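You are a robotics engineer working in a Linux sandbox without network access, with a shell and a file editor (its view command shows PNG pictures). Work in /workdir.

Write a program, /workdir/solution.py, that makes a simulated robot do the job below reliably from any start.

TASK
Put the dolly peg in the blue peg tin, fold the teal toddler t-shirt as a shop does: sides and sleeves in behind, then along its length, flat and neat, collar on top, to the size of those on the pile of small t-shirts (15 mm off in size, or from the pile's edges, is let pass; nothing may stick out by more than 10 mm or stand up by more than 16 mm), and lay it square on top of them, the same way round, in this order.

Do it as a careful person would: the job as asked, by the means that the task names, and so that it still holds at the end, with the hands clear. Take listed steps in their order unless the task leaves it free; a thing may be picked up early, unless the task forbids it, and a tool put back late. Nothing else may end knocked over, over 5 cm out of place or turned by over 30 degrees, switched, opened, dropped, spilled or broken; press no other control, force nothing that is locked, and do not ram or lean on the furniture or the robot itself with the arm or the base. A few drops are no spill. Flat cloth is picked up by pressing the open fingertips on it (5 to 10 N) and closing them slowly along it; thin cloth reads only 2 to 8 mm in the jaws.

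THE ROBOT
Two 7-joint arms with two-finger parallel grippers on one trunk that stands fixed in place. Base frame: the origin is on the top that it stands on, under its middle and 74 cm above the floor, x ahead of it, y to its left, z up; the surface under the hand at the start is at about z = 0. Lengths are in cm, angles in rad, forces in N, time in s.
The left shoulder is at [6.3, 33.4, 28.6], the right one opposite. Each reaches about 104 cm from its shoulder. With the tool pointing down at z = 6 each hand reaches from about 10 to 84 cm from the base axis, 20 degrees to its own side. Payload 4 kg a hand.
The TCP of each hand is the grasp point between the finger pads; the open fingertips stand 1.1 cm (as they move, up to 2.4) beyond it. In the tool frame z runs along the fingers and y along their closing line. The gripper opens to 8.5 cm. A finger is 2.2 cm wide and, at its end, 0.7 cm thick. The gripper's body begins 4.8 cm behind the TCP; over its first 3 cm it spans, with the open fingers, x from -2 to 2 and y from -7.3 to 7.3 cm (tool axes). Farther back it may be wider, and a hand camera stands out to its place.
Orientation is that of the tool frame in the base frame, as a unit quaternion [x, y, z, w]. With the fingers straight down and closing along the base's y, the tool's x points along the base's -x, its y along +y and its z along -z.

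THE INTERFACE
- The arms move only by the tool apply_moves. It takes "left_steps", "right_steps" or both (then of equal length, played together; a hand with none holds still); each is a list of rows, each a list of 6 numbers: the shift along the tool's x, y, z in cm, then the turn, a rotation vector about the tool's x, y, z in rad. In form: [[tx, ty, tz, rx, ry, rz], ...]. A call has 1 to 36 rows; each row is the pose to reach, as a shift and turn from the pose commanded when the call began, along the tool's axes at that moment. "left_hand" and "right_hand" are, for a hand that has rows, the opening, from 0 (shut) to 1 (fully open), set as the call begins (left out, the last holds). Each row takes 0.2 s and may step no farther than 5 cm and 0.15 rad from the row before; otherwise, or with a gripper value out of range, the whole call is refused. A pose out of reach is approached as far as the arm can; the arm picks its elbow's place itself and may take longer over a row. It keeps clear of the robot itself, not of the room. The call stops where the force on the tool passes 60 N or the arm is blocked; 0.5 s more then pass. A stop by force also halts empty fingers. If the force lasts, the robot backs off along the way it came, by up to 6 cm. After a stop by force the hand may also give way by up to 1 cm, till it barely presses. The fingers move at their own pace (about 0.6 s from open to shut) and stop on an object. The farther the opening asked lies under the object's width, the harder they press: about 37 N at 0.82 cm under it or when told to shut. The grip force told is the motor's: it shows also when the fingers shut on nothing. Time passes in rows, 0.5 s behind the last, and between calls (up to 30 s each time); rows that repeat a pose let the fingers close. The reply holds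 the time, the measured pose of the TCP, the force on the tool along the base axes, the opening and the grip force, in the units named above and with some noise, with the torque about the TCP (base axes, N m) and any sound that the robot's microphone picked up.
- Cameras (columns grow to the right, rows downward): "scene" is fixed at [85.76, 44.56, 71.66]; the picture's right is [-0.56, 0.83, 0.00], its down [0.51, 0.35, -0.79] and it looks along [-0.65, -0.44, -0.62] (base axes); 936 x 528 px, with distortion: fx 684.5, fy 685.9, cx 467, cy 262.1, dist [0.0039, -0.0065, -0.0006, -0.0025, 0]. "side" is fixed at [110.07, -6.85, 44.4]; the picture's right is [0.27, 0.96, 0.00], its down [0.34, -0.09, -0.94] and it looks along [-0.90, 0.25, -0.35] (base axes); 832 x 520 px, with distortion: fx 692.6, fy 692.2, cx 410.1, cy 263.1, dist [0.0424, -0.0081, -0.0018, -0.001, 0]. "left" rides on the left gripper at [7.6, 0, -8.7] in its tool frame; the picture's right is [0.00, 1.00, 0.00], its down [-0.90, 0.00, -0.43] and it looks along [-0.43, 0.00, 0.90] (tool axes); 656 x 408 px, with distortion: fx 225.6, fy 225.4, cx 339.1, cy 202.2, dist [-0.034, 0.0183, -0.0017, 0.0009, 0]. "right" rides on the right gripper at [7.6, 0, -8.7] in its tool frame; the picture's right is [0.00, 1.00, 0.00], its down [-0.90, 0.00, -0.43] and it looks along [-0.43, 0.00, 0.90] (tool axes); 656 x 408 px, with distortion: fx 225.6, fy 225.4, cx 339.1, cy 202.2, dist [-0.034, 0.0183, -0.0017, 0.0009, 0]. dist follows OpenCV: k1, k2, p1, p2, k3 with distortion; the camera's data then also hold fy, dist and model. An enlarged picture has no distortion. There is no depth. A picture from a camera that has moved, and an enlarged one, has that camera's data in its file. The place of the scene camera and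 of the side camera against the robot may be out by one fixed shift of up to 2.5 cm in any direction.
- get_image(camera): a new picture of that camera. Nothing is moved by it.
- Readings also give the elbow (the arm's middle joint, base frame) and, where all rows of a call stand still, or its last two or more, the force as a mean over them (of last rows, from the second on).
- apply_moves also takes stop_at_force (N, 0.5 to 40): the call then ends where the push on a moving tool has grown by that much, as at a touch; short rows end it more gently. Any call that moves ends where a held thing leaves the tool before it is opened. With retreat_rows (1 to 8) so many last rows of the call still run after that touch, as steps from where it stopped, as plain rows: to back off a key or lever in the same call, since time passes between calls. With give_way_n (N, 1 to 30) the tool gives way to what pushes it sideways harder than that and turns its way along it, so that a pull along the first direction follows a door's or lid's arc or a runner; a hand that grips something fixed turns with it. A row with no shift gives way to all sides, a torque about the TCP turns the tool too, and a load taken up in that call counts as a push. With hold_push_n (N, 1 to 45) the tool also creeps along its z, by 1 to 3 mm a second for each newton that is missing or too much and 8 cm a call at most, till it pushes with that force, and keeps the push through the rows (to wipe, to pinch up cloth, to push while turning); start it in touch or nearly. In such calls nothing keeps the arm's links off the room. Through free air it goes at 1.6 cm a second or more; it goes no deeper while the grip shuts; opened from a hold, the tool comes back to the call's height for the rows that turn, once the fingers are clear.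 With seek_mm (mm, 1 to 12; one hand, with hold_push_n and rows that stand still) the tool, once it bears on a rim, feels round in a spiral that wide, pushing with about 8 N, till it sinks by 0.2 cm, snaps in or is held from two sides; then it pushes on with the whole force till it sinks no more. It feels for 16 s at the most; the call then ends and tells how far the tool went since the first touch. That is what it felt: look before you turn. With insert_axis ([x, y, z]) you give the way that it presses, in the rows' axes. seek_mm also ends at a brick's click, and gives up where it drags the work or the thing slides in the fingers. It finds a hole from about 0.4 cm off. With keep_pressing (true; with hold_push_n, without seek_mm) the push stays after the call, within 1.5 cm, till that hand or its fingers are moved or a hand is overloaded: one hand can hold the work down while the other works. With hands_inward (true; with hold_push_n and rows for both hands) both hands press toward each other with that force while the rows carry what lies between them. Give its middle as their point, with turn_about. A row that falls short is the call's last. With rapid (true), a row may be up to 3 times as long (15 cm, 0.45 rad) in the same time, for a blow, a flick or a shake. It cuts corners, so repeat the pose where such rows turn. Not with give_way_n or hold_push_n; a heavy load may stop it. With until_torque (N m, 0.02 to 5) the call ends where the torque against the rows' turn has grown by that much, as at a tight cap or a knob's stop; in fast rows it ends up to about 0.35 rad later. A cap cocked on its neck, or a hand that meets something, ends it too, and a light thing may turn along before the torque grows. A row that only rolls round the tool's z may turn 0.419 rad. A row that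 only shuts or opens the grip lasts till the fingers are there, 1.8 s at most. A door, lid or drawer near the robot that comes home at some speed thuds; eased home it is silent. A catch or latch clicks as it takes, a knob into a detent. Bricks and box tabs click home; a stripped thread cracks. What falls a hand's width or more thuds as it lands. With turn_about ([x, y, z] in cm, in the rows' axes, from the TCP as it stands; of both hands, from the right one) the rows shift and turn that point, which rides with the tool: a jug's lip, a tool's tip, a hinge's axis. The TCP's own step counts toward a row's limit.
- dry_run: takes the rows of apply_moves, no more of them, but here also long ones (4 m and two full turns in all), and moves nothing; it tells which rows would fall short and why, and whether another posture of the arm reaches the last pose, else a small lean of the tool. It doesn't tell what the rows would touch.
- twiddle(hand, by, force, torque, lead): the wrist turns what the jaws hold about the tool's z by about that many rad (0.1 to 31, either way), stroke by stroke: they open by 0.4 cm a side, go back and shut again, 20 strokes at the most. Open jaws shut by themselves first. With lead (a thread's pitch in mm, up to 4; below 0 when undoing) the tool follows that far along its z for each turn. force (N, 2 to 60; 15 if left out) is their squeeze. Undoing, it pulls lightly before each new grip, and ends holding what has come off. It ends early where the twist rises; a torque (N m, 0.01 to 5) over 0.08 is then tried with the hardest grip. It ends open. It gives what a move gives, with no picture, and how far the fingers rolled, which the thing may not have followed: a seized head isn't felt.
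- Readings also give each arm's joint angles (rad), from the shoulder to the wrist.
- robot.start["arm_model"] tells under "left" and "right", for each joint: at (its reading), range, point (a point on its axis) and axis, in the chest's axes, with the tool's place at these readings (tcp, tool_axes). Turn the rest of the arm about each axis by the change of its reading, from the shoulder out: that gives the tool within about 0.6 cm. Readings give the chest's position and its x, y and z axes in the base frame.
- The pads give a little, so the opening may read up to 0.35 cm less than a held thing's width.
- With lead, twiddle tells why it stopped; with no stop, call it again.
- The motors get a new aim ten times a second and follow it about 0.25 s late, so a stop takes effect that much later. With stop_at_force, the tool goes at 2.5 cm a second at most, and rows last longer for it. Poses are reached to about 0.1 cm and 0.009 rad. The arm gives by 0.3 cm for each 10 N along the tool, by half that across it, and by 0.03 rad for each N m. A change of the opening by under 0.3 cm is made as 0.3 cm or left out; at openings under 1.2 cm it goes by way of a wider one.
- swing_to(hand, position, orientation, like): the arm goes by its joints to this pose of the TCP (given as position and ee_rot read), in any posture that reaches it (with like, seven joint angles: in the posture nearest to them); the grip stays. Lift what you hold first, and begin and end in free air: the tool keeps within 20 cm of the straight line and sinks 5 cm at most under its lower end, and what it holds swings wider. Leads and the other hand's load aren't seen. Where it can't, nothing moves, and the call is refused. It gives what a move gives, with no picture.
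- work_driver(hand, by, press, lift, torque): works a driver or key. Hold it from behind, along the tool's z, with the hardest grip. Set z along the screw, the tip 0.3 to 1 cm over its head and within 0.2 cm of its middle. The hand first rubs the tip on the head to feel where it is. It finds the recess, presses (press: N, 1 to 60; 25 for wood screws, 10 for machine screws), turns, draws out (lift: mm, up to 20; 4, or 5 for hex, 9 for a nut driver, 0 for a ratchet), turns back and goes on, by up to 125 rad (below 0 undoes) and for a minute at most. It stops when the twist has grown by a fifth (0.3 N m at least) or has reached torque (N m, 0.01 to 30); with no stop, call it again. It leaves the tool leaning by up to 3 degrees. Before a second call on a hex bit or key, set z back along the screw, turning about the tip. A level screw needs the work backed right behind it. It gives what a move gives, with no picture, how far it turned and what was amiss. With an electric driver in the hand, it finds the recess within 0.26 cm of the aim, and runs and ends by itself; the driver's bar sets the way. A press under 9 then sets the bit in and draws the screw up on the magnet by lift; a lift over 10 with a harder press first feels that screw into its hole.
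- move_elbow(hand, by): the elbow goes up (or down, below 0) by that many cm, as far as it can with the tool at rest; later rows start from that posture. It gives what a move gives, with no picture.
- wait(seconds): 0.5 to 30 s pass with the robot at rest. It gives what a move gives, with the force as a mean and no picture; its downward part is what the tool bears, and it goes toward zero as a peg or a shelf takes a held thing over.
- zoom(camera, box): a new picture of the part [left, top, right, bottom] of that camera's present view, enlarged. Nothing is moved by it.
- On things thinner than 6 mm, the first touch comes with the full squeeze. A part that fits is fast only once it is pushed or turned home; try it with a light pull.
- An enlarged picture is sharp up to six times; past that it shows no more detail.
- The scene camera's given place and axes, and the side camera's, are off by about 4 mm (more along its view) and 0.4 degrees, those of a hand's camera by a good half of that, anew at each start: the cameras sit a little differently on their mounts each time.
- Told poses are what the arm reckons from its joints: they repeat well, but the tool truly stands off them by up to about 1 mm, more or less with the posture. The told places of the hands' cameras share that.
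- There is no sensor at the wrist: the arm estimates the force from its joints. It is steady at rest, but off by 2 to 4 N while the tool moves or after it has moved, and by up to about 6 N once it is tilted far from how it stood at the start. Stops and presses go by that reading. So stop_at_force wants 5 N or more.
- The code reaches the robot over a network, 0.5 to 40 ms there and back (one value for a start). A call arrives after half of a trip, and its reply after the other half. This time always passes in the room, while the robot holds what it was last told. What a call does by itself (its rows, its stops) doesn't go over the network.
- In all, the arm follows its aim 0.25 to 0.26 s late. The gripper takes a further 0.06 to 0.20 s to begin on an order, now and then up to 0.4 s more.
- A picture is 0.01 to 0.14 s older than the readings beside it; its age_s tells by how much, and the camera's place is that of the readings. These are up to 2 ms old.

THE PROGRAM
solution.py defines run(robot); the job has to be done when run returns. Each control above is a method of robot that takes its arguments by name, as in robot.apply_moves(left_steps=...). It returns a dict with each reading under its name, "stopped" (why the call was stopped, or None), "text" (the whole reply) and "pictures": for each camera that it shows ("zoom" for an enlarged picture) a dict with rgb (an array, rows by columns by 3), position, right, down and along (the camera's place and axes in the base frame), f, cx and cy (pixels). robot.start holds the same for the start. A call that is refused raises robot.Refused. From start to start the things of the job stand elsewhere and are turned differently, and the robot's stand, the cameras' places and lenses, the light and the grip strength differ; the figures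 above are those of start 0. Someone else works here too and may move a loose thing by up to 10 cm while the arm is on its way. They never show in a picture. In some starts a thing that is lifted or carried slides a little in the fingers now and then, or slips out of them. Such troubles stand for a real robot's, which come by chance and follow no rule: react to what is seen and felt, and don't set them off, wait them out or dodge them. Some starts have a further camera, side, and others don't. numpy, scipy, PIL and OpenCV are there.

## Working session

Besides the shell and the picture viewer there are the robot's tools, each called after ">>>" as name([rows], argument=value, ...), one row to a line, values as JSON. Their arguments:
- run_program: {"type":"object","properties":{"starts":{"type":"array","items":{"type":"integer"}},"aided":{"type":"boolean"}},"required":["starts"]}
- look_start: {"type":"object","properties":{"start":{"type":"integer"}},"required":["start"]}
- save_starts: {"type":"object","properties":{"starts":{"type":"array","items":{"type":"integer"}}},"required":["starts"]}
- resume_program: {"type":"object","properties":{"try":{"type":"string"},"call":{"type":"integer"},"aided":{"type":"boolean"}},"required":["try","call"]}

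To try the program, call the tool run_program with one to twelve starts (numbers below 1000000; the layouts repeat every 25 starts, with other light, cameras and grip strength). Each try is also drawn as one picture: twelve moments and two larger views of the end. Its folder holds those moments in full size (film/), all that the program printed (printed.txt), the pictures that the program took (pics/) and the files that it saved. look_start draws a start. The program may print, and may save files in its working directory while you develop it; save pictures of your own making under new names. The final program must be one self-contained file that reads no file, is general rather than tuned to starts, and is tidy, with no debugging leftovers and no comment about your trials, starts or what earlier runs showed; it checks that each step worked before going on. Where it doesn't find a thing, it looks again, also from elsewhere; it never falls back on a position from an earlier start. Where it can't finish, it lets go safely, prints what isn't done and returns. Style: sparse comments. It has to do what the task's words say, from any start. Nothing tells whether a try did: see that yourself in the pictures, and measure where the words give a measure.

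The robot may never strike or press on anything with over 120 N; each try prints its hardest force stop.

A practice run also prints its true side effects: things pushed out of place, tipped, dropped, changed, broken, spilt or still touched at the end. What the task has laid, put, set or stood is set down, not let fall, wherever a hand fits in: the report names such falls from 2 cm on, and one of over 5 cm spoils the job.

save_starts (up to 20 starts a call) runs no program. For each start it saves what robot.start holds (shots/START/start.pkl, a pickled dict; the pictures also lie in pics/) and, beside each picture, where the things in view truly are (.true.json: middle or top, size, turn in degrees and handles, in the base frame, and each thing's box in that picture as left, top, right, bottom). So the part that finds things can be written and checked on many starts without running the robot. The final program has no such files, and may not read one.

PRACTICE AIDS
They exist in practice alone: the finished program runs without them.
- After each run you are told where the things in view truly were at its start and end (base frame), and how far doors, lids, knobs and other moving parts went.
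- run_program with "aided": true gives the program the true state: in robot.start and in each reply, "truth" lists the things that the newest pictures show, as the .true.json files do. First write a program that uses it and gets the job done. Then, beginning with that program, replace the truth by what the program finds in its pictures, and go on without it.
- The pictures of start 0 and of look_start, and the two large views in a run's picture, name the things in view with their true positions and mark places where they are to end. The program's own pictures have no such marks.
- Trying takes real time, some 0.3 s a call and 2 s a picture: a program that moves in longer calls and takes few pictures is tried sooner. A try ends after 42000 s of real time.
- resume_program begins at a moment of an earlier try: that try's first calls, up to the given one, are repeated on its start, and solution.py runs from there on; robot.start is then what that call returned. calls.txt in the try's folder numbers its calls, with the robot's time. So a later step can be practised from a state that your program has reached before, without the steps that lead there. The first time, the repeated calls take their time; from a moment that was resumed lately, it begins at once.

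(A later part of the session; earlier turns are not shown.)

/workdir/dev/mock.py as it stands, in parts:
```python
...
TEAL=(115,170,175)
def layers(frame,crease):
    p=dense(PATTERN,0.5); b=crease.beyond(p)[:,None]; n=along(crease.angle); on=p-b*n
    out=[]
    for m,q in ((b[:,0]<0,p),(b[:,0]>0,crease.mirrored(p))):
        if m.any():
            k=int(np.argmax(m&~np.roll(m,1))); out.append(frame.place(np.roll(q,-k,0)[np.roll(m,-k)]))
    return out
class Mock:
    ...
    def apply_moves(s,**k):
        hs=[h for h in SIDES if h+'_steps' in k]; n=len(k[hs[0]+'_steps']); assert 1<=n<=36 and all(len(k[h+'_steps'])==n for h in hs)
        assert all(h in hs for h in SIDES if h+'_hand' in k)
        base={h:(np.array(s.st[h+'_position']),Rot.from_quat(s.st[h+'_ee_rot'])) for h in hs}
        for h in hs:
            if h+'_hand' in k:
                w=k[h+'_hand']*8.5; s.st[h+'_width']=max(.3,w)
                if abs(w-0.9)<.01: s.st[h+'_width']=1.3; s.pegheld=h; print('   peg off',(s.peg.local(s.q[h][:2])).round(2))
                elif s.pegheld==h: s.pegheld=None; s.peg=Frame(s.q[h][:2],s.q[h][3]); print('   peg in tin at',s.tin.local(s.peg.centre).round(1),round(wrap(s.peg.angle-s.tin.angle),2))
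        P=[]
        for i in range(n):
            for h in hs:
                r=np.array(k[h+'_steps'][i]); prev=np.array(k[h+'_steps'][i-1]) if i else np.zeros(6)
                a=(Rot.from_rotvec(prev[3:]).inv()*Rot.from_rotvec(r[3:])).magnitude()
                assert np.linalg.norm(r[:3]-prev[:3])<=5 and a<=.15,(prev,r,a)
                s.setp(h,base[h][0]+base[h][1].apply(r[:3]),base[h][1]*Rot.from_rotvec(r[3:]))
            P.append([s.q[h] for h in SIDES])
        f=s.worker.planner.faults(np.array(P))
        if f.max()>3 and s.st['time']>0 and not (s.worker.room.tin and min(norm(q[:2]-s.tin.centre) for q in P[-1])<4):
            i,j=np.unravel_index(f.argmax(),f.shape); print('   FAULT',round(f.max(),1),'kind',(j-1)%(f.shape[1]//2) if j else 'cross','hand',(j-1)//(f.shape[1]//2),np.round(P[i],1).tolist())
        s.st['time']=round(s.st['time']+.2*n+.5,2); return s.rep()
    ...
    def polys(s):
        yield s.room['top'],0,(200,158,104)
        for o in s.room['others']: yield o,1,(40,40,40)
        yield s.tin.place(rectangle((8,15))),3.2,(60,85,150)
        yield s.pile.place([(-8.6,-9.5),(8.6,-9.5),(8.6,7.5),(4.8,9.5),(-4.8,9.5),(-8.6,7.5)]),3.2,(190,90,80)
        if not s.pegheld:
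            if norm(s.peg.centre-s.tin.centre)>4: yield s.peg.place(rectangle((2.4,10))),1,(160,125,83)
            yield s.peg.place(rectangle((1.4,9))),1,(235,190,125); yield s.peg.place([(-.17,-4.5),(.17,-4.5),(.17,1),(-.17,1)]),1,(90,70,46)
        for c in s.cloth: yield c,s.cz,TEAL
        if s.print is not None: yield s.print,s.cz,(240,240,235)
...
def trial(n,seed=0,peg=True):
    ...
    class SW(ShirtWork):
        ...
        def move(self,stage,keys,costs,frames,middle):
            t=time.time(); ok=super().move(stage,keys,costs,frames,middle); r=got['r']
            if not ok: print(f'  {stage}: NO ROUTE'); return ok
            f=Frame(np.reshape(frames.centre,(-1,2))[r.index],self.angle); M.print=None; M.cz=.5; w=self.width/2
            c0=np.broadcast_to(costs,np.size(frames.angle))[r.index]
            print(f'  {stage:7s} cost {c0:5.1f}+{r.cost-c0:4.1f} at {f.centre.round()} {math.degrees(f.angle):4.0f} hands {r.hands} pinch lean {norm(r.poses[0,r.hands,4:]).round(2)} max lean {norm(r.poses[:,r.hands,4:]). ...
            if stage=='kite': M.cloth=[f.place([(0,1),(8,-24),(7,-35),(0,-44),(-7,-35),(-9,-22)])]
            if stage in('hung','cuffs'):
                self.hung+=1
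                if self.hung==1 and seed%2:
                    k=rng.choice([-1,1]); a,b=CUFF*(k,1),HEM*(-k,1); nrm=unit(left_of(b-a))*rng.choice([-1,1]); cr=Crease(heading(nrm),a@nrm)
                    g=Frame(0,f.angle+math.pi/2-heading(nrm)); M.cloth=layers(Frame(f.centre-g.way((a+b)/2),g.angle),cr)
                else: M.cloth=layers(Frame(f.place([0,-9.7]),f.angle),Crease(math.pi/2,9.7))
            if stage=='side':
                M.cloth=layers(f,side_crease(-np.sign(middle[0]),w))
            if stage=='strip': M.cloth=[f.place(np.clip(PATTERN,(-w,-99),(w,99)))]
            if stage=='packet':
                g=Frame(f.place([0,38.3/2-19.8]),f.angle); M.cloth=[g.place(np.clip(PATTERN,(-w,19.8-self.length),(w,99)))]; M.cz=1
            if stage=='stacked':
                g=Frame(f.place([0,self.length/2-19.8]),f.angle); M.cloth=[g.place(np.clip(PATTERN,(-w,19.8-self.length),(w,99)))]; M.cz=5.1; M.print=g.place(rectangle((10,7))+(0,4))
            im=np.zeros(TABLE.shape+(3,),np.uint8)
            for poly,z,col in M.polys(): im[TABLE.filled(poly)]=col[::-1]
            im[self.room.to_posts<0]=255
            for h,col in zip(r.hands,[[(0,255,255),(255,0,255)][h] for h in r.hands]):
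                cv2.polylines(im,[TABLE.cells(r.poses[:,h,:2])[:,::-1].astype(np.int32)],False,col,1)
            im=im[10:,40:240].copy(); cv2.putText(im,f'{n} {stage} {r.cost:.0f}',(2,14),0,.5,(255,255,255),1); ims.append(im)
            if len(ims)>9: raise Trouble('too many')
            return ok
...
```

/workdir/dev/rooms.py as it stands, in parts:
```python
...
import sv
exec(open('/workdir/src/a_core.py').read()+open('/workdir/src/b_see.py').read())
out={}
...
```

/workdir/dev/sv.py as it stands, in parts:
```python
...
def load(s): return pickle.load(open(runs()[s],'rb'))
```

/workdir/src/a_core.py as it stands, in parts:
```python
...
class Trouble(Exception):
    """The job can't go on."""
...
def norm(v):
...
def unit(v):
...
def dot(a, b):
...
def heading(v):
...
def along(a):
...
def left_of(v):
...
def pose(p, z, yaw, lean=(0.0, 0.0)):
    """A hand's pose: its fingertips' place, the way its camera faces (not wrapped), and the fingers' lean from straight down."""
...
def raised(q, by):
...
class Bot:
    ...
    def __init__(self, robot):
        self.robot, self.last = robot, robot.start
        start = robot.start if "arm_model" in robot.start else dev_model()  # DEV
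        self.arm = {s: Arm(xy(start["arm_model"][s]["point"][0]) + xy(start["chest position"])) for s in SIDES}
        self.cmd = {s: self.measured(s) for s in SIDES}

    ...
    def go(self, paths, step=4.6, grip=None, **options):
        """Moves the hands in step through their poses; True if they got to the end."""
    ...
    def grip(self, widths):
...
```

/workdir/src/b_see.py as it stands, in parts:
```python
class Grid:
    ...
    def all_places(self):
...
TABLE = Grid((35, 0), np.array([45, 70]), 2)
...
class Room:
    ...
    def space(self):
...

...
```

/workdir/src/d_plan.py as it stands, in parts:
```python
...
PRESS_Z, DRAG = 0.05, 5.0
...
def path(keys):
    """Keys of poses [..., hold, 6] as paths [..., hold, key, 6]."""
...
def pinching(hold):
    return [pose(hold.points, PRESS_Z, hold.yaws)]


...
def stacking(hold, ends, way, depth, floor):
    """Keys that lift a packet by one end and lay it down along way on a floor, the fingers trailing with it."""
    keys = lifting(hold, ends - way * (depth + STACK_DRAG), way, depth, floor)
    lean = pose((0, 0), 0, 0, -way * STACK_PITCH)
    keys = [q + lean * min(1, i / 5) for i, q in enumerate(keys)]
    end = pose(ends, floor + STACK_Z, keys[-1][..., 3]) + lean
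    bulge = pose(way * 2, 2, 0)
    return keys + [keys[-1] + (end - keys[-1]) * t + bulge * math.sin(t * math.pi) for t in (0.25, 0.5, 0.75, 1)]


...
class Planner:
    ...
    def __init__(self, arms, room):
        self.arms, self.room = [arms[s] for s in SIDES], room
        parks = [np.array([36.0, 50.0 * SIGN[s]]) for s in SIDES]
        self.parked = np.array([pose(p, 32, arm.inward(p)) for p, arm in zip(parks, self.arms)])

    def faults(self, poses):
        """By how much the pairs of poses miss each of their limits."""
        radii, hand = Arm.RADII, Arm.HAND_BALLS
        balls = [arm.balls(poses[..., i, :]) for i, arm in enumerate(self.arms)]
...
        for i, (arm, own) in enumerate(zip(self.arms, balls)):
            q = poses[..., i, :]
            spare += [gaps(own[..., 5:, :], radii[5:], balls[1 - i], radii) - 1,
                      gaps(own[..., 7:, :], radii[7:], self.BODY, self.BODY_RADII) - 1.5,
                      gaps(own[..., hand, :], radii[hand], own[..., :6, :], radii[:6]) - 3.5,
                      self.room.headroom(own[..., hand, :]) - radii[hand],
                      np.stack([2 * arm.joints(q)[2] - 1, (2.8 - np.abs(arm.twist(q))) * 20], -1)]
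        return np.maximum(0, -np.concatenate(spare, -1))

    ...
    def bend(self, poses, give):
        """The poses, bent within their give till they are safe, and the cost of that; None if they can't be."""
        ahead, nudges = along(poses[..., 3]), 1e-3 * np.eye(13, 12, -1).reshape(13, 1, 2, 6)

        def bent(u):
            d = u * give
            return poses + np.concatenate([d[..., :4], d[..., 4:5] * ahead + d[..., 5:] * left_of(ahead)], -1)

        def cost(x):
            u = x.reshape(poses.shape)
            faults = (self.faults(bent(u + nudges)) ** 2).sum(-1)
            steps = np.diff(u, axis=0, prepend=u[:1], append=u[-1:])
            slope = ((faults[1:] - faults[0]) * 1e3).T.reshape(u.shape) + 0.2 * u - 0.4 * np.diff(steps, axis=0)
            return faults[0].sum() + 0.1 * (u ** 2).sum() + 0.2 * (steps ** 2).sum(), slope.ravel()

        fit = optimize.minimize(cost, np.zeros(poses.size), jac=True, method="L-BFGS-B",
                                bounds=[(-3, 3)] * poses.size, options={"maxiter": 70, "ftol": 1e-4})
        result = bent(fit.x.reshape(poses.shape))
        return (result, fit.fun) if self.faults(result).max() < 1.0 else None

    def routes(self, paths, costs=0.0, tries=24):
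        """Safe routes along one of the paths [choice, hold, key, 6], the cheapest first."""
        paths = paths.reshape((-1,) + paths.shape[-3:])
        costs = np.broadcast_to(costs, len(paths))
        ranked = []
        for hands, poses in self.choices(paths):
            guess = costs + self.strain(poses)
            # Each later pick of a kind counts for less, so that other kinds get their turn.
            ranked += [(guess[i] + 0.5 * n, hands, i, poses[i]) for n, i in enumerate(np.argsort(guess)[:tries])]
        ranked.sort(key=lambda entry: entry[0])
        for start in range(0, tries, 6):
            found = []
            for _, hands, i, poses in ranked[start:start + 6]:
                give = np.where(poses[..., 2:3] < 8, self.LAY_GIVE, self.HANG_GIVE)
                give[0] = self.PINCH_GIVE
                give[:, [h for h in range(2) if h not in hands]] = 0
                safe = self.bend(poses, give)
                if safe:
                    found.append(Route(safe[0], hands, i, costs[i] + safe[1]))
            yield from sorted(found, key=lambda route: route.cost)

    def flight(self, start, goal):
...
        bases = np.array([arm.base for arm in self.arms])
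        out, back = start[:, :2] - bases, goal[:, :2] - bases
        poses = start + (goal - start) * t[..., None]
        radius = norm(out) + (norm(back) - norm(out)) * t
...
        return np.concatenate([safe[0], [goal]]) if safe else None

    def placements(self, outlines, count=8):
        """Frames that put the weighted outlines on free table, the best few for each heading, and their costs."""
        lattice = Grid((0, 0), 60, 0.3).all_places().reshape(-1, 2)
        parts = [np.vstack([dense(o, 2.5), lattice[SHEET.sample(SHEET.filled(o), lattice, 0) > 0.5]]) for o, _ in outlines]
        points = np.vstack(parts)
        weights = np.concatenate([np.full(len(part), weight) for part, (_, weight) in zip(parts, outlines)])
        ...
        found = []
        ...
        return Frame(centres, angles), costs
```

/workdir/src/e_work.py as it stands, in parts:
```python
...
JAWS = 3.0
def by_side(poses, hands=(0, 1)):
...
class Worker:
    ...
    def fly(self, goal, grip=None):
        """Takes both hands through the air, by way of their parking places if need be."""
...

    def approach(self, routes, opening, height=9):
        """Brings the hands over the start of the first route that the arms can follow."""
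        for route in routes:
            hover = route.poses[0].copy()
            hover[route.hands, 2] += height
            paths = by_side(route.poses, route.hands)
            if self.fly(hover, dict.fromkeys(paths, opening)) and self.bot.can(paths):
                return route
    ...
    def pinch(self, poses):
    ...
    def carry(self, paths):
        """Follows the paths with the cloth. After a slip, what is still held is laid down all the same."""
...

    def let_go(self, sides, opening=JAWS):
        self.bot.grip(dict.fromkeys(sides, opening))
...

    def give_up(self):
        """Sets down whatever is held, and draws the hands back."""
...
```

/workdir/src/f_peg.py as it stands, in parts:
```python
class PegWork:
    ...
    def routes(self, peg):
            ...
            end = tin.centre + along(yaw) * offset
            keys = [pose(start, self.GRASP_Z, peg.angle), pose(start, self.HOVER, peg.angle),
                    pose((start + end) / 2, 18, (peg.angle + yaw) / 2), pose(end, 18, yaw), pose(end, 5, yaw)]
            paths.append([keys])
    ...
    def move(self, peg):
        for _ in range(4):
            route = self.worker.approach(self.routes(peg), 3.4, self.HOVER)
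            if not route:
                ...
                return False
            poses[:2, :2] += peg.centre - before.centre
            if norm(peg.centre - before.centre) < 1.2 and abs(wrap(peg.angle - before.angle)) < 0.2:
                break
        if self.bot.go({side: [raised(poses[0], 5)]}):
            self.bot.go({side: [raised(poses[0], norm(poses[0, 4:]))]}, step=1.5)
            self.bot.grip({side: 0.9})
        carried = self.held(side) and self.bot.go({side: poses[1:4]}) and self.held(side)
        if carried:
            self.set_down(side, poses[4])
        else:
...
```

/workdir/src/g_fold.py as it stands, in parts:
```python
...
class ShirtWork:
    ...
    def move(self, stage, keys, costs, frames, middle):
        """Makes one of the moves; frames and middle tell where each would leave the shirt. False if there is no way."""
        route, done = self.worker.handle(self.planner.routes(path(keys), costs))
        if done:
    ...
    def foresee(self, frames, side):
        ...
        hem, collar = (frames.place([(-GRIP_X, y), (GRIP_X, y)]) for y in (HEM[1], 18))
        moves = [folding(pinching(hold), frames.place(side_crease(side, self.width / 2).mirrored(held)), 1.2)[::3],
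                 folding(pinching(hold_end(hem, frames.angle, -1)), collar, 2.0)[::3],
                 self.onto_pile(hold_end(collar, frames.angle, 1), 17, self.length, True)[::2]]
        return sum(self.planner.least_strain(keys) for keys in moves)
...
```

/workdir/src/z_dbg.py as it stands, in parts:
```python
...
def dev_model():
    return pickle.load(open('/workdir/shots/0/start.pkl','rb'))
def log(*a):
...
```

```bash
cd /workdir; python3 - <<'EOF'
s=open('src/d_plan.py').read()
s=s.replace('''        spare = []
        for i, (arm''','''        between, middle = poses[..., 0, :2] - poses[..., 1, :2], poses[..., :2].mean(-2)
        ahead = unit(sum(unit(middle - arm.base) for arm in self.arms) + (0.3, 0))
        uncrossed = dot(between, left_of(ahead)) + 0.4 * norm(between)
        spare = [uncrossed[..., None]]
        for i, (arm''')
a=s.index('    def flight'); b=s.index('    def placements')
s=s[:a]+'''    def flight(self, start, goal):
        """A route through the air that goes round each arm's own base, with the hands well apart."""
        t = (1 - np.cos(np.linspace(0, math.pi, 15)[1:-1, None])) / 2
        bases = np.array([arm.base for arm in self.arms])
        out, back = start[:, :2] - bases, goal[:, :2] - bases
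        poses = start + (goal - start) * t[..., None]
        radius = norm(out) + (norm(back) - norm(out)) * t
        places = bases + along(heading(out) + (heading(back) - heading(out)) * t) * radius[..., None]
        between = places - places[:, ::-1]
        poses[..., :2] = places + unit(between) * np.maximum(0, 14 - norm(between) / 2)[..., None]
        poses[..., 2] = np.maximum(poses[..., 2], 12)
        safe = self.bend(poses, np.array(self.FREE_GIVE))
        return np.concatenate([safe[0], [goal]]) if safe else None

'''+s[b:]
open('src/d_plan.py','w').write(s)
s=open('src/b_see.py').read()
s=s.replace("return np.min([self.inside, self.to_posts, self.to_low, self.to_others - 2], 0)","ahead = TABLE.all_places()[..., 0] - 3\n        return np.min([self.inside, self.to_posts, self.to_low, self.to_others - 2, ahead], 0)")
open('src/b_see.py','w').write(s)
s=open('dev/mock.py').read()
s=s.replace("'kind',j%(f.shape[1]//2),'hand',j//(f.shape[1]//2)","'kind',(j-1)%(f.shape[1]//2) if j else 'cross','hand',(j-1)//(f.shape[1]//2)")
open('dev/mock.py','w').write(s)
EOF
cat > dev/mockall.sh <<'EOF'
cd /workdir; export OMP_NUM_THREADS=1 OPENBLAS_NUM_THREADS=1
python3 dev/mock.py x ${1:-0,1,2,3,4,5,6,7,8,9,10,11} $3 > /tmp/ma.txt 2>&1 &
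python3 dev/mock.py x ${2:-12,13,14,15,16,17,19,20,21,22,23,24} $3 > /tmp/mb.txt 2>&1; wait
EOF
sh dev/mockall.sh; cat /tmp/ma.txt /tmp/mb.txt | grep -v "peg " | cut -c1-150
```

```text
Still running in the background as job /tmp/bash_jobs.1000/b34515202e35 (pid 4695).
```

```bash
cd /workdir; cat /tmp/ma.txt /tmp/mb.txt | grep -E "done|TROUBLE|NO ROUTE|FAULT|Error" | cut -c1-130; cat /tmp/ma.txt /tmp/mb.txt | awk '/^layout/{printf "\n%s:",$2} / cost /{s=$0; sub(/ at .*/,"",s); gsub(/ +/," ",s); sub(/ cost/,"",s); printf "%s;",s}'
python3 - <<'EOF'
import cv2,numpy as np
L=[0,1,5,8,10,11,13,17,20]
cv2.imwrite('/workdir/v/s.jpg',np.vstack([cv2.imread(f'/workdir/v/m{n}.png') for n in L]),[1,85])
EOF
```

```text
   FAULT 5.6 kind 13 hand 0 [[21.7, 22.5, 3.3, 3.4, 0.9, 0.4], [28.7, -4.4, 2.2, 5.5, 0.5, -0.0]]
0 done calls 125 sim 186 cpu 45
  stacked: NO ROUTE
1 TROUBLE there is no way to carry the folded t-shirt to the pile calls 126 sim 183 cpu 43
2 done calls 127 sim 189 cpu 40
   FAULT 3.6 kind 30 hand 0 [[6.0, 27.3, 26.3, 1.9, -0.3, 0.5], [16.8, -13.2, 26.3, 5.0, 0.0, -0.0]]
   FAULT 3.6 kind 30 hand 0 [[6.0, 27.1, 26.3, 2.1, -0.3, 0.4], [16.7, -13.0, 26.3, 4.9, -0.0, -0.0]]
3 done calls 139 sim 205 cpu 44
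4 TROUBLE the peg could not be put in the tin calls 162 sim 197 cpu 136
  side: NO ROUTE
  strip: NO ROUTE
  side: NO ROUTE
  side: NO ROUTE
  strip: NO ROUTE
  side: NO ROUTE
  kite: NO ROUTE
  hung: NO ROUTE
5 TROUBLE too many calls 180 sim 295 cpu 185
  packet: NO ROUTE
  packet: NO ROUTE
  packet: NO ROUTE
6 TROUBLE too many calls 185 sim 277 cpu 48
  hung: NO ROUTE
  hung: NO ROUTE
  kite: NO ROUTE
  hung: NO ROUTE
  hung: NO ROUTE
  kite: NO ROUTE
  hung: NO ROUTE
  hung: NO ROUTE
  hung: NO ROUTE
  kite: NO ROUTE
  hung: NO ROUTE
  hung: NO ROUTE
  kite: NO ROUTE
7 TROUBLE too many calls 183 sim 288 cpu 152
   FAULT 3.2 kind 40 hand 1 [[41.7, -2.1, 16.2, 0.1, 0.1, -0.6], [55.7, -1.2, 16.3, 3.2, 0.0, -0.6]]
8 done calls 128 sim 184 cpu 29
   FAULT 4.7 kind 40 hand 1 [[41.1, 26.7, 12.6, 3.4, 0.1, -0.5], [27.5, 22.9, 12.7, 6.5, 0.2, -0.4]]
9 done calls 141 sim 213 cpu 32
10 TROUBLE the peg could not be put in the tin calls 162 sim 196 cpu 115
  side: NO ROUTE
  stacked: NO ROUTE
11 TROUBLE there is no way to carry the folded t-shirt to the pile calls 126 sim 186 cpu 63
   FAULT 3.9 kind 40 hand 0 [[35.9, -15.2, 12.6, 0.0, 0.0, 0.5], [49.9, -15.2, 12.6, 3.1, -0.0, 0.5]]
12 done calls 126 sim 178 cpu 38
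   FAULT 5.0 kind 40 hand 0 [[48.6, -10.4, 12.9, 3.9, -0.3, 0.2], [38.8, -20.9, 12.6, 3.9, -0.3, 0.4]]
   FAULT 4.7 kind 40 hand 1 [[55.5, 28.3, 16.3, 3.4, 0.1, -0.6], [41.2, 24.2, 16.6, 3.4, 0.3, -0.2]]
13 done calls 140 sim 210 cpu 45
   FAULT 7.2 kind 40 hand 0 [[21.2, 22.4, 11.1, 2.6, 0.5, 0.3], [33.3, 15.4, 11.1, 2.6, -0.1, 0.2]]
14 done calls 126 sim 183 cpu 38
15 TROUBLE the peg could not be put in the tin calls 122 sim 162 cpu 49
   FAULT 4.5 kind 40 hand 1 [[37.3, 32.1, 12.6, 2.1, -0.4, -0.3], [43.8, 19.2, 12.9, 2.1, -0.3, -0.0]]
   FAULT 3.4 kind 9 hand 0 [[33.7, -6.1, 23.5, 2.5, -0.2, -0.4], [31.3, -15.7, 19.7, 2.6, -0.2, -0.4]]
16 done calls 128 sim 186 cpu 38
  hung: NO ROUTE
  kite: NO ROUTE
  hung: NO ROUTE
  kite: NO ROUTE
  hung: NO ROUTE
  kite: NO ROUTE
  hung: NO ROUTE
  kite: NO ROUTE
   FAULT 3.2 kind 40 hand 1 [[36.0, 50.0, 32.0, 3.7, -0.0, -0.0], [31.0, 32.9, 11.5, 4.2, 0.0, 0.0]]
  hung: NO ROUTE
  kite: NO ROUTE
  hung: NO ROUTE
  kite: NO ROUTE
   FAULT 3.1 kind 40 hand 1 [[36.0, 50.0, 32.0, 3.7, -0.0, -0.0], [30.9, 32.9, 11.5, 4.2, 0.0, 0.0]]
  hung: NO ROUTE
  kite: NO ROUTE
   FAULT 3.2 kind 40 hand 1 [[36.0, 50.0, 32.0, 3.7, -0.0, -0.0], [31.0, 32.9, 11.5, 4.2, 0.0, 0.0]]
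  hung: NO ROUTE
  kite: NO ROUTE
   FAULT 3.2 kind 40 hand 1 [[36.0, 50.0, 32.0, 3.7, -0.0, -0.0], [31.0, 32.9, 11.5, 4.2, 0.0, 0.0]]
  hung: NO ROUTE
  kite: NO ROUTE
17 TROUBLE too many calls 177 sim 267 cpu 307
  stacked: NO ROUTE
19 TROUBLE there is no way to carry the folded t-shirt to the pile calls 124 sim 180 cpu 34
  side: NO ROUTE
20 done calls 129 sim 185 cpu 38
  stacked: NO ROUTE
21 TROUBLE there is no way to carry the folded t-shirt to the pile calls 123 sim 181 cpu 30
   FAULT 4.2 kind 40 hand 0 [[32.5, -28.9, 16.4, 4.6, -0.5, -0.2], [31.8, -43.5, 16.3, 4.6, -0.6, 0.0]]
22 done calls 127 sim 188 cpu 25
23 done calls 141 sim 208 cpu 30
   FAULT 3.0 kind 40 hand 0 [[63.0, -7.0, 11.5, -0.3, 0.0, 0.0], [36.0, -50.0, 32.0, 2.6, -0.0, 0.0]]
   FAULT 3.5 kind 40 hand 0 [[35.9, -15.0, 12.6, 0.0, 0.0, 0.5], [49.9, -15.0, 12.6, 3.1, -0.0, 0.5]]
24 done calls 128 sim 187 cpu 29

0: kite 0.8+ 0.7; hung 8.3+ 0.3; side 16.8+ 2.1; strip 0.0+ 2.1; packet 0.0+ 1.3; stacked 0.0+ 2.1;
1: kite 0.3+ 0.2; hung 1.7+ 0.1; hung 1.4+ 0.7; side 8.5+ 0.6; strip 0.0+ 0.3; packet 0.0+ 2.6;
2: kite 0.1+ 0.1; hung 0.1+ 0.0; side 1.0+ 1.5; strip 0.0+ 0.0; packet 0.0+ 0.3; stacked 0.0+ 0.0;
3: kite 0.9+ 0.2; hung 2.4+ 1.5; hung 2.4+ 1.8; side 7.9+ 1.1; strip 0.0+ 0.4; packet 0.0+ 5.2; stacked 0.0+ 0.2;
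4:
5: kite 0.9+ 0.3; hung 4.6+ 0.9; hung 4.6+ 2.0; side 20.7+ 1.5; kite 0.9+ 0.5; hung 4.6+ 1.0; side 20.7+ 1.5; kite 1.4+ 3.1; kite 0.9+ 0.4; hung 4.6+ 1.0;
6: kite 0.2+ 0.2; hung 1.4+ 0.1; side 9.3+ 0.4; strip 0.0+ 0.5; side 8.6+ 2.6; strip 0.0+ 0.0; side 8.6+ 2.4; strip 0.0+ 0.0; side 8.6+ 2.4; strip 0.0+ 0.0;
7: kite 2.8+ 0.8; kite 3.0+ 0.1; kite 2.8+ 0.8; kite 3.0+ 0.1; kite 2.7+ 0.8; kite 2.8+ 0.2; kite 3.0+ 0.1; kite 2.8+ 0.8; kite 3.0+ 0.1; kite 2.7+ 0.8;
8: kite 0.3+ 0.1; hung 1.0+ 0.0; side 6.7+ 0.4; strip 0.0+ 0.0; packet 0.0+ 1.4; stacked 0.0+ 0.6;
9: kite 0.0+ 0.1; hung 0.2+ 0.0; hung 0.2+ 0.0; side 2.9+ 2.1; strip 0.0+ 0.2; packet 0.0+ 0.0; stacked 0.0+ 0.4;
10:
11: kite 0.1+ 0.1; hung 1.7+ 0.2; hung 1.6+ 0.1; side 5.9+ 1.1; strip 0.0+ 0.5; packet 0.0+ 0.1;
12: kite 0.0+ 0.1; hung 0.0+ 0.0; side 1.2+ 0.5; strip 0.0+ 0.0; packet 0.0+ 0.0; stacked 0.0+ 0.1;
13: kite 0.1+ 0.1; hung 0.2+ 0.0; hung 0.2+ 0.1; side 6.8+ 0.7; strip 0.0+ 0.1; packet 0.0+ 0.2; stacked 0.0+ 0.4;
14: kite 0.6+ 0.1; hung 6.4+ 0.2; side 8.4+ 1.8; strip 0.0+ 0.1; packet 0.0+ 2.6; stacked 0.0+ 0.5;
15:
16: kite 1.2+ 0.8; hung 3.4+ 0.1; side 11.4+ 1.6; strip 0.0+ 0.1; packet 0.0+ 1.1; stacked 0.0+ 0.2;
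17: kite 4.9+ 0.1; kite 4.9+ 0.6; kite 4.9+ 0.6; kite 4.9+ 0.6; kite 4.9+ 0.6; kite 4.9+ 0.6; kite 4.9+ 0.6; kite 4.9+ 0.6; kite 4.9+ 0.6; kite 4.9+ 0.6;
19: kite 0.0+ 0.1; hung 0.6+ 0.1; hung 0.6+ 0.3; side 8.7+ 0.4; strip 0.0+ 0.0; packet 0.0+ 1.0;
20: kite 1.3+ 0.1; hung 7.1+ 0.2; side 17.9+ 1.6; strip 0.0+ 0.4; packet 0.0+ 4.8; stacked 0.0+ 0.1;
21: kite 0.0+ 0.1; hung 0.0+ 0.0; hung 0.0+ 0.0; side 1.0+ 0.8; strip 0.0+ 0.0; packet 0.0+ 0.2;
22: kite 0.0+ 0.1; hung 0.0+ 0.0; side 3.7+ 0.6; strip 0.0+ 0.0; packet 0.0+ 0.1; stacked 0.0+ 0.2;
23: kite 0.1+ 0.1; hung 0.7+ 0.1; hung 0.7+ 0.1; side 5.5+ 0.3; strip 0.0+ 0.0; packet 0.0+ 1.2; stacked 0.0+ 1.0;
24: kite 0.0+ 0.1; hung 0.0+ 0.0; side 1.2+ 0.5; strip 0.0+ 0.0; packet 0.0+ 0.0; stacked 0.0+ 0.1;
```

View /workdir/v/s.jpg

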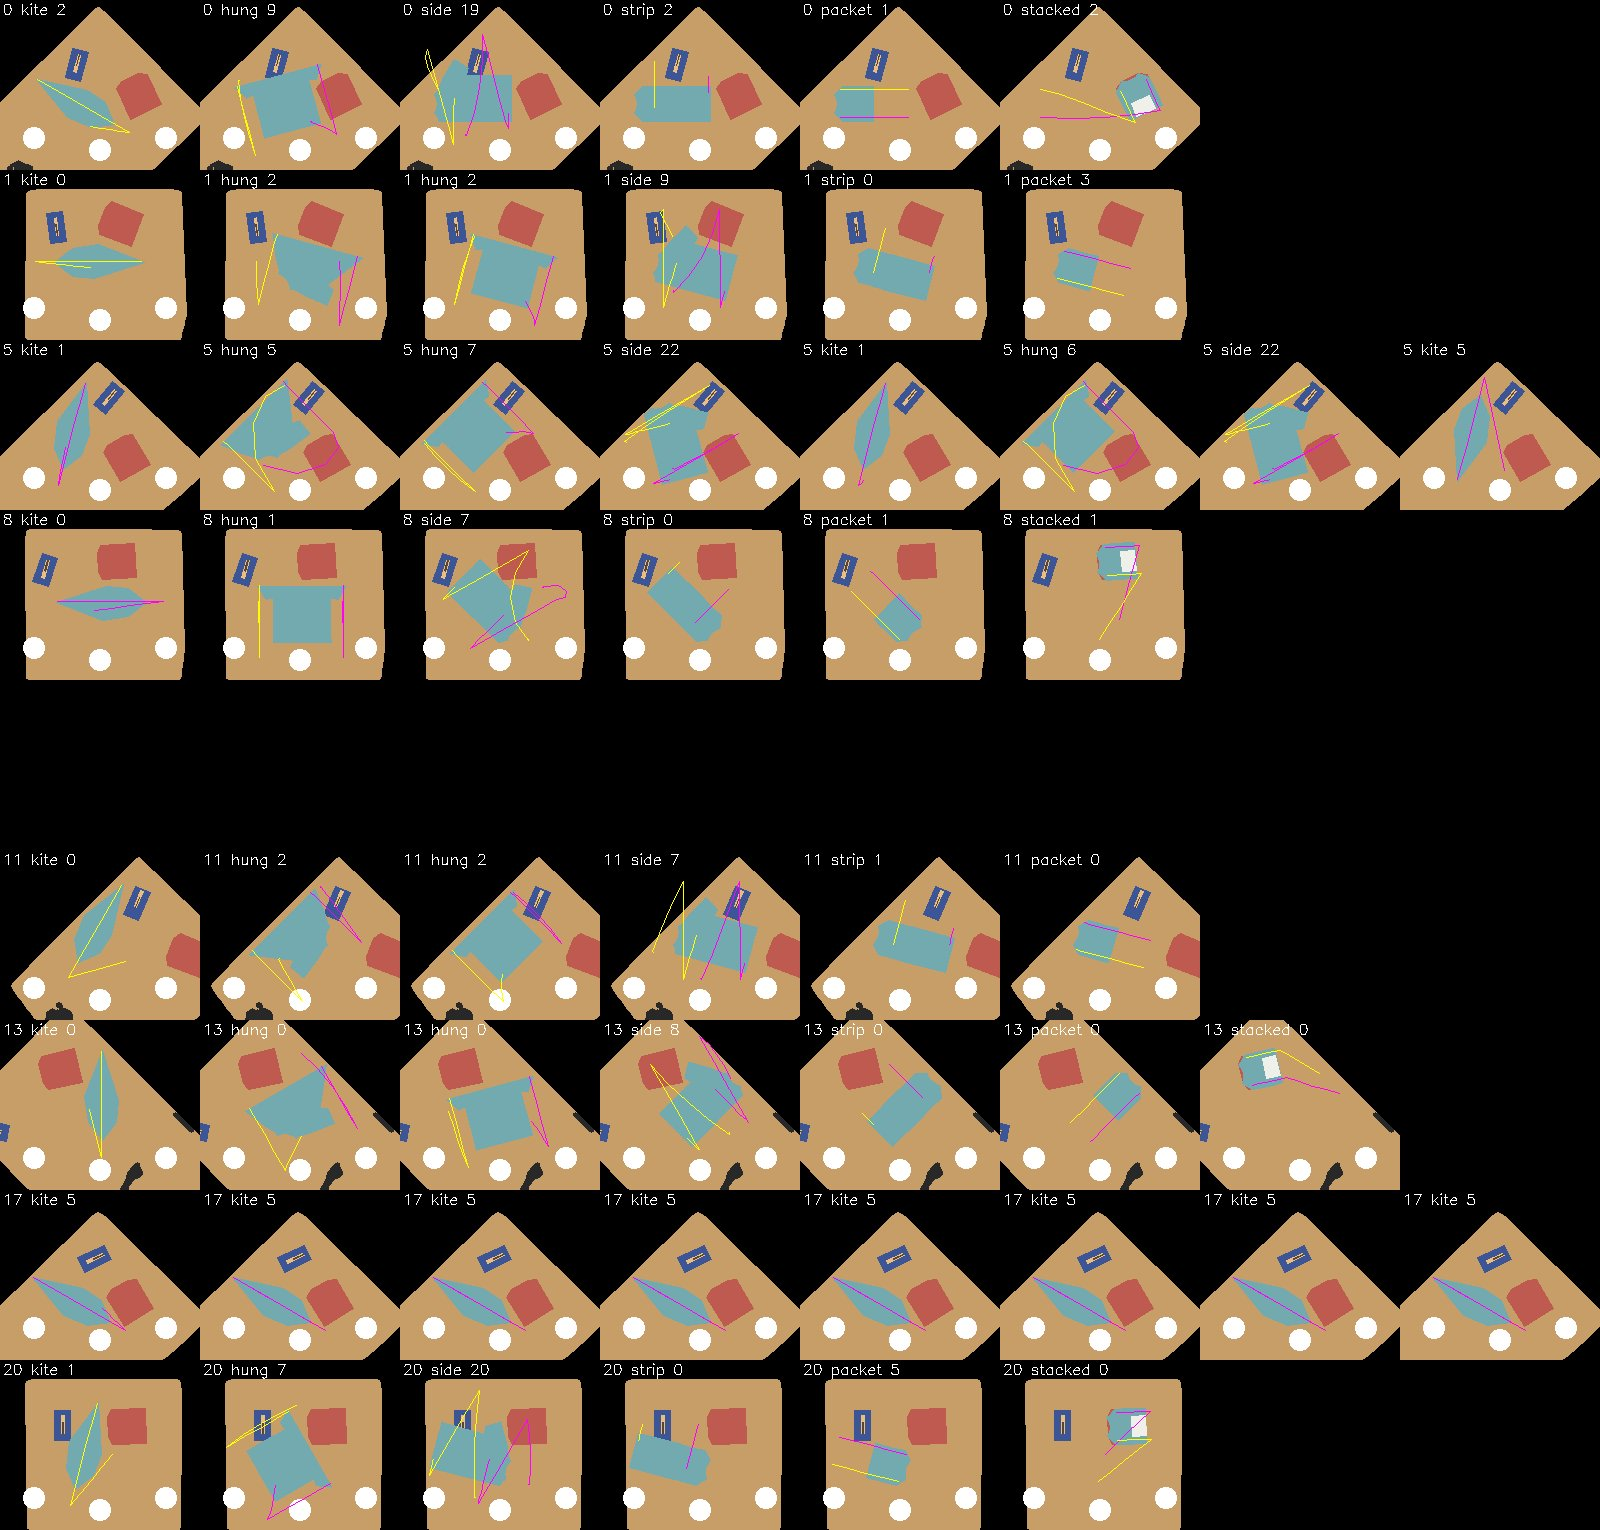

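```bash
cd /workdir; python3 - <<'EOF'
import pickle
st=pickle.load(open('shots/0/start.pkl','rb')); print(st['arm_model']['left']['range'])
s=open('src/d_plan.py').read()
s=s.replace('''    return [pose(hold.points, PRESS_Z, hold.yaws)]
''','''    return [pose(hold.points, z, hold.yaws) for z in (9, PRESS_Z)]


def leaving(keys):
    """The keys, and one more that draws the fingers out and up."""
    return keys + [pose(keys[-1][..., :2] - 4 * keys[-1][..., 4:], keys[-1][..., 2] + 9, keys[-1][..., 3], keys[-1][..., 4:])]
''')
s=s.replace("give[0] = self.PINCH_GIVE","give[1] = self.PINCH_GIVE").replace("min(1, i / 5)","np.clip((i - 1) / 5, 0, 1)")
s=s.replace('''        return (result, fit.fun) if''','''        self.tried.append((self.faults(result), result))  # DEV
        return (result, fit.fun) if''').replace('''        parks = [''','''        self.tried = []  # DEV
        parks = [''')
open('src/d_plan.py','w').write(s)
s=open('src/e_work.py').read()
s=s.replace('''def approach(self, routes, opening, height=9)''','def approach(self, routes, opening)').replace('''            hover = route.poses[0].copy()
            hover[route.hands, 2] += height
            paths = by_side(route.poses, route.hands)
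            if self.fly(hover,''','''            paths = by_side(route.poses[1:], route.hands)
            if self.fly(route.poses[0],''')
a=s.index('    def let_go'); b=s.index('    def give_up')
s=s[:a]+'''    def let_go(self, sides, opening=JAWS, away=None):
        self.bot.grip(dict.fromkeys(sides, opening))
        self.bot.go({s: [away[s] if away else raised(self.bot.cmd[s], 9)] for s in sides}, step=3)

    def handle(self, routes):
        """Takes the cloth along one of the routes. Gives that route, or None, and whether the cloth came along."""
        route = self.approach(routes, JAWS)
        if not route:
            return None, False
        paths = by_side(route.poses, route.hands)
        done = self.pinch({s: p[1] for s, p in paths.items()}) and self.carry({s: p[2:-1] for s, p in paths.items()})
        self.let_go(paths, away=done and {s: p[-1] for s, p in paths.items()})
        return route, done

'''+s[b:]
open('src/e_work.py','w').write(s)
s=open('src/f_peg.py').read()
s=s.replace('''keys = [pose(start, self.GRASP_Z, peg.angle), pose(start, self.HOVER, peg.angle),
                    pose((start + end) / 2, 18, (peg.angle + yaw) / 2), pose(end, 18, yaw), pose(end, 5, yaw)]''','''keys = [pose(start, z, peg.angle) for z in (self.HOVER, self.GRASP_Z, self.HOVER)]
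            keys += [pose((start + end) / 2, 18, (peg.angle + yaw) / 2), pose(end, 18, yaw), pose(end, 5, yaw)]''')
s=s.replace("3.4, self.HOVER)","3.4)").replace("poses[:2, :2] +=","poses[:3, :2] +=").replace("raised(poses[0], 5)","raised(poses[1], 5)").replace("raised(poses[0], norm(poses[0, 4:]))","raised(poses[1], norm(poses[1, 4:]))").replace("poses[1:4]","poses[2:5]").replace("side, poses[4])","side, poses[5])")
open('src/f_peg.py','w').write(s)
s=open('src/g_fold.py').read()
s=s.replace("self.planner.routes(path(keys), costs)","self.planner.routes(path(leaving(keys)), costs)").replace("1.2)[::3]","1.2)[1::3]").replace("2.0)[::3]","2.0)[1::3]").replace("True)[::2]","True)[1::2]")
open('src/g_fold.py','w').write(s)
s=open('dev/mock.py').read()
s=s.replace("t=time.time(); ok=super()","self.planner.tried.clear(); t=time.time(); ok=super()")
s=s.replace("if not ok: print(f'  {stage}: NO ROUTE'); return ok","""if not ok:
                print(f'  {stage}: NO ROUTE'); self.fails=getattr(self,'fails',0)+1
                for f,p in sorted(self.planner.tried,key=lambda t:t[0].max())[:2]:
                    i,j=np.unravel_index(f.argmax(),f.shape); print('      best',round(f.max(),1),kind(j),'key',i,'of',len(p),np.round(p[i],1).tolist())
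                if self.fails>2: raise Trouble('stuck')
                return ok""")
s=s.replace("'kind',(j-1)%(f.shape[1]//2) if j else 'cross','hand',(j-1)//(f.shape[1]//2)","kind(j)").replace("r.poses[0,r.hands","r.poses[1,r.hands").replace("r.poses[-1,r.hands","r.poses[-2,r.hands")
s=s.replace("def layers(","""KINDS=[f'arm{i}' for i in range(5,18)]+[f'body{i}' for i in range(7,18)]+[f'own{i}' for i in range(10,18)]+[f'room{i}' for i in range(10,18)]+['reach','twist']
def kind(j): return 'cross' if j==0 else 'LR'[(j-1)//42]+':'+KINDS[(j-1)%42]
def layers(""")
s=s.replace("(2.4,10))),1,(160,125,83)","(2.6,10.2))),1,(140,110,73)")
open('dev/mock.py','w').write(s)
EOF
sh dev/mockall.sh 1,4,5,6,7,10 11,15,17,19,21;  cat /tmp/ma.txt /tmp/mb.txt | grep -E "done|TROUBLE|NO ROUTE|FAULT|Error|best" | cut -c1-150
```

```text
[[-3.05433, 3.05433], [-2.19911, 2.19911], [-3.05433, 3.05433], [0.03491, 2.53073], [-3.05433, 3.05433], [-2.04204, 2.04204], [-3.05433, 3.05433]]
  packet: NO ROUTE
      best 1.0 R:room16 key 7 of 9 [[20.7, 21.1, 2.0, 2.9, -0.3, -0.7], [34.2, 17.5, 2.0, 2.9, 0.2, 0.1]]
      best 1.0 R:room16 key 7 of 9 [[20.7, 21.1, 2.0, 2.9, -0.3, -0.7], [34.2, 17.5, 2.0, 6.0, 0.1, 0.1]]
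  side: NO ROUTE
      best 5.3 L:reach key 7 of 19 [[15.1, 34.4, 44.0, 2.3, -0.1, 0.0], [-5.0, 14.6, 44.0, 4.7, -0.2, 0.2]]
      best 5.8 cross key 7 of 19 [[40.2, 37.0, 44.0, 1.6, 0.4, -0.1], [12.0, 37.2, 44.0, 3.9, -0.0, 0.6]]
  packet: NO ROUTE
      best 1.0 R:room16 key 7 of 9 [[20.7, 21.1, 2.0, 2.9, -0.3, -0.7], [34.2, 17.4, 2.0, 2.9, 0.2, 0.1]]
      best 1.1 R:room16 key 7 of 9 [[20.7, 21.1, 2.0, 2.9, -0.3, -0.6], [34.2, 17.4, 2.0, 6.0, 0.1, 0.1]]
1 TROUBLE stuck calls 169 sim 258 cpu 94
  packet: NO ROUTE
      best 1.2 cross key 0 of 9 [[35.9, 32.2, 9.0, 3.1, -0.0, -0.0], [21.9, 32.2, 9.0, 6.3, -0.0, -0.0]]
      best 1.2 cross key 0 of 9 [[35.9, 32.2, 9.0, 3.1, -0.2, -0.0], [21.9, 32.2, 9.0, 3.1, -0.1, 0.1]]
  stacked: NO ROUTE
      best 1.4 cross key 7 of 13 [[38.2, -25.5, 20.9, 3.4, 0.5, -0.8], [51.9, -22.6, 20.9, 6.5, 0.2, -0.4]]
      best 1.6 L:body14 key 1 of 13 [[7.0, 8.6, 0.0, 2.0, -0.0, 0.0], [14.1, -3.5, 0.0, 2.1, -0.1, 0.2]]
4 TROUBLE there is no way to carry the folded t-shirt to the pile calls 143 sim 203 cpu 64
  side: NO ROUTE
      best 2.2 cross key 3 of 19 [[28.8, -5.9, 46.0, 4.7, 0.1, -0.1], [53.4, 7.9, 46.0, 5.9, 0.2, 0.3]]
      best 2.2 cross key 3 of 19 [[28.8, -5.9, 46.0, 4.6, -0.1, -0.2], [53.4, 7.9, 46.0, 5.9, 0.2, 0.3]]
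  strip: NO ROUTE
      best 2.4 L:room16 key 1 of 9 [[37.7, -2.7, 0.0, 5.2, 0.2, -0.4], [9.7, -2.4, 0.0, 4.1, -0.2, -0.4]]
      best 2.4 L:room16 key 1 of 9 [[37.7, -2.7, 0.0, 5.2, 0.2, -0.4], [9.7, -2.4, 0.0, 7.2, -0.2, -0.4]]
  side: NO ROUTE
      best 2.4 R:room16 key 1 of 19 [[9.7, -2.4, 0.0, 4.1, -0.2, -0.4], [37.7, -2.7, 0.0, 5.2, 0.2, -0.4]]
      best 2.4 R:room16 key 1 of 19 [[9.7, -2.4, 0.0, 4.1, -0.2, -0.4], [37.7, -2.7, 0.0, 5.2, 0.2, -0.4]]
5 TROUBLE stuck calls 96 sim 149 cpu 90
  packet: NO ROUTE
      best 1.2 L:body16 key 7 of 9 [[8.1, 1.9, 2.0, 2.4, -0.4, -0.0], [18.0, -8.0, 2.0, 5.5, -0.3, 0.4]]
      best 1.3 L:body16 key 7 of 9 [[8.1, 1.9, 2.0, 2.4, -0.3, -0.1], [18.0, -8.0, 2.0, 2.4, -0.2, 0.2]]
  packet: NO ROUTE
      best 1.2 L:room16 key 1 of 9 [[38.4, 21.7, 0.0, 2.0, -0.2, 0.3], [45.5, 9.7, 0.0, 5.2, -0.3, 0.5]]
      best 1.4 L:room16 key 1 of 9 [[38.4, 21.7, 0.0, 2.1, 0.0, -0.0], [45.5, 9.7, 0.0, 2.1, -0.1, 0.1]]
  packet: NO ROUTE
      best 1.2 L:body16 key 7 of 9 [[8.1, 1.9, 2.0, 2.4, -0.4, 0.0], [18.0, -8.0, 2.0, 5.5, -0.3, 0.4]]
      best 1.3 L:body16 key 7 of 9 [[8.1, 1.9, 2.0, 2.4, -0.4, -0.1], [18.0, -8.0, 2.0, 2.3, -0.2, 0.2]]
6 TROUBLE stuck calls 156 sim 220 cpu 67
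  hung: NO ROUTE
      best 1.1 L:own16 key 8 of 13 [[7.1, 26.7, 21.7, 1.8, -0.2, 0.6], [18.0, -13.8, 21.7, 1.8, -0.0, 0.0]]
      best 1.1 L:own16 key 8 of 13 [[7.1, 26.7, 21.7, 1.8, -0.1, 0.6], [18.0, -13.8, 21.7, 4.9, 0.0, 0.0]]
  hung: NO ROUTE
      best 1.4 R:body15 key 1 of 13 [[30.4, 30.2, 0.0, 4.2, -0.0, -0.1], [9.8, -5.7, 0.0, 4.2, 0.0, 0.1]]
      best 1.4 R:body15 key 1 of 13 [[30.4, 30.2, 0.0, 1.1, -0.0, -0.1], [9.8, -5.7, 0.0, 4.2, 0.0, 0.1]]
  kite: NO ROUTE
      best 1.4 R:body15 key 1 of 13 [[36.0, 50.0, 32.0, 3.7, 0.0, 0.0], [9.8, -5.7, 0.0, 4.2, 0.0, 0.1]]
      best 1.4 R:body15 key 1 of 13 [[36.0, 50.0, 32.0, 3.7, 0.0, 0.0], [9.8, -5.7, 0.0, 4.2, 0.0, 0.1]]
7 TROUBLE stuck calls 70 sim 98 cpu 56
  side: NO ROUTE
      best 1.4 L:room16 key 1 of 19 [[14.3, -9.0, 0.0, 4.2, -0.0, -0.1], [41.3, -9.3, 0.0, 5.4, -0.0, 0.0]]
      best 1.4 L:room16 key 1 of 19 [[14.3, -9.0, 0.0, 4.2, -0.0, -0.1], [41.3, -9.3, 0.0, 5.4, 0.0, 0.0]]
  packet: NO ROUTE
      best 2.1 R:room16 key 7 of 9 [[39.6, 22.0, 2.0, 1.9, -0.6, -0.2], [43.2, 8.5, 2.0, 5.0, -0.2, -0.0]]
      best 2.2 R:room16 key 7 of 9 [[39.6, 22.0, 2.0, 1.8, -0.5, -0.2], [43.2, 8.5, 2.0, 1.8, -0.2, -0.0]]
  packet: NO ROUTE
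      best 1.3 R:room16 key 7 of 9 [[8.1, 5.9, 2.0, 2.1, -0.2, -0.0], [18.0, -3.9, 2.0, 5.3, -0.4, -0.1]]
      best 1.4 R:room16 key 7 of 9 [[8.1, 5.9, 2.0, 2.6, -0.1, -0.1], [18.0, -3.9, 2.0, 2.3, 0.5, 0.1]]
10 TROUBLE stuck calls 128 sim 188 cpu 82
  stacked: NO ROUTE
      best 3.8 cross key 7 of 13 [[11.5, -52.6, 20.9, 2.3, -0.5, -0.7], [24.5, -57.9, 20.9, 5.5, -0.7, -0.8]]
      best 5.5 L:twist key 11 of 13 [[17.9, -36.7, 5.8, 5.3, -1.1, -1.0], [30.9, -42.0, 5.8, 5.9, -0.3, -0.5]]
11 TROUBLE there is no way to carry the folded t-shirt to the pile calls 125 sim 184 cpu 45
15 done calls 138 sim 204 cpu 45
  hung: NO ROUTE
      best 1.3 R:body15 key 1 of 13 [[30.4, 32.2, 0.0, 4.2, -0.0, -0.1], [9.8, -3.7, 0.0, 4.2, -0.2, -0.4]]
      best 1.3 R:body15 key 1 of 13 [[30.4, 32.2, 0.0, 4.2, -0.0, -0.1], [9.8, -3.7, 0.0, 4.2, -0.2, -0.4]]
  kite: NO ROUTE
      best 1.3 L:body14 key 1 of 13 [[9.8, -3.7, 0.0, 1.0, -0.2, -0.4], [36.0, -50.0, 32.0, 2.6, 0.0, 0.0]]
      best 1.3 L:body14 key 1 of 13 [[9.8, -3.7, 0.0, 1.0, -0.2, -0.4], [36.0, -50.0, 32.0, 2.6, 0.0, 0.0]]
  hung: NO ROUTE
      best 1.3 R:body14 key 1 of 13 [[30.4, 32.2, 0.0, 4.2, -0.0, -0.1], [9.8, -3.7, 0.0, 7.3, -0.2, -0.4]]
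      best 1.3 R:body15 key 1 of 13 [[30.4, 32.2, 0.0, 4.2, -0.0, -0.1], [9.8, -3.7, 0.0, 4.2, -0.2, -0.4]]
17 TROUBLE stuck calls 69 sim 99 cpu 71
  stacked: NO ROUTE
      best 7.9 cross key 7 of 13 [[11.6, -28.3, 20.9, 4.8, -0.8, 0.0], [9.1, -14.5, 20.9, 4.9, -0.8, -0.1]]
      best 7.9 cross key 7 of 13 [[11.6, -28.3, 20.9, 4.4, -0.4, -0.0], [9.1, -14.5, 20.9, 7.0, -1.1, -1.0]]
19 TROUBLE there is no way to carry the folded t-shirt to the pile calls 124 sim 182 cpu 47
  stacked: NO ROUTE
      best 1.5 R:own16 key 7 of 13 [[14.0, -16.1, 20.9, 4.5, -0.5, -0.1], [11.4, -29.8, 20.9, 1.4, -1.0, -0.2]]
      best 1.5 R:own16 key 7 of 13 [[14.0, -16.1, 20.9, 1.3, -0.5, -0.1], [11.4, -29.8, 20.9, 1.4, -1.0, -0.2]]
21 TROUBLE there is no way to carry the folded t-shirt to the pile calls 123 sim 180 cpu 47
```

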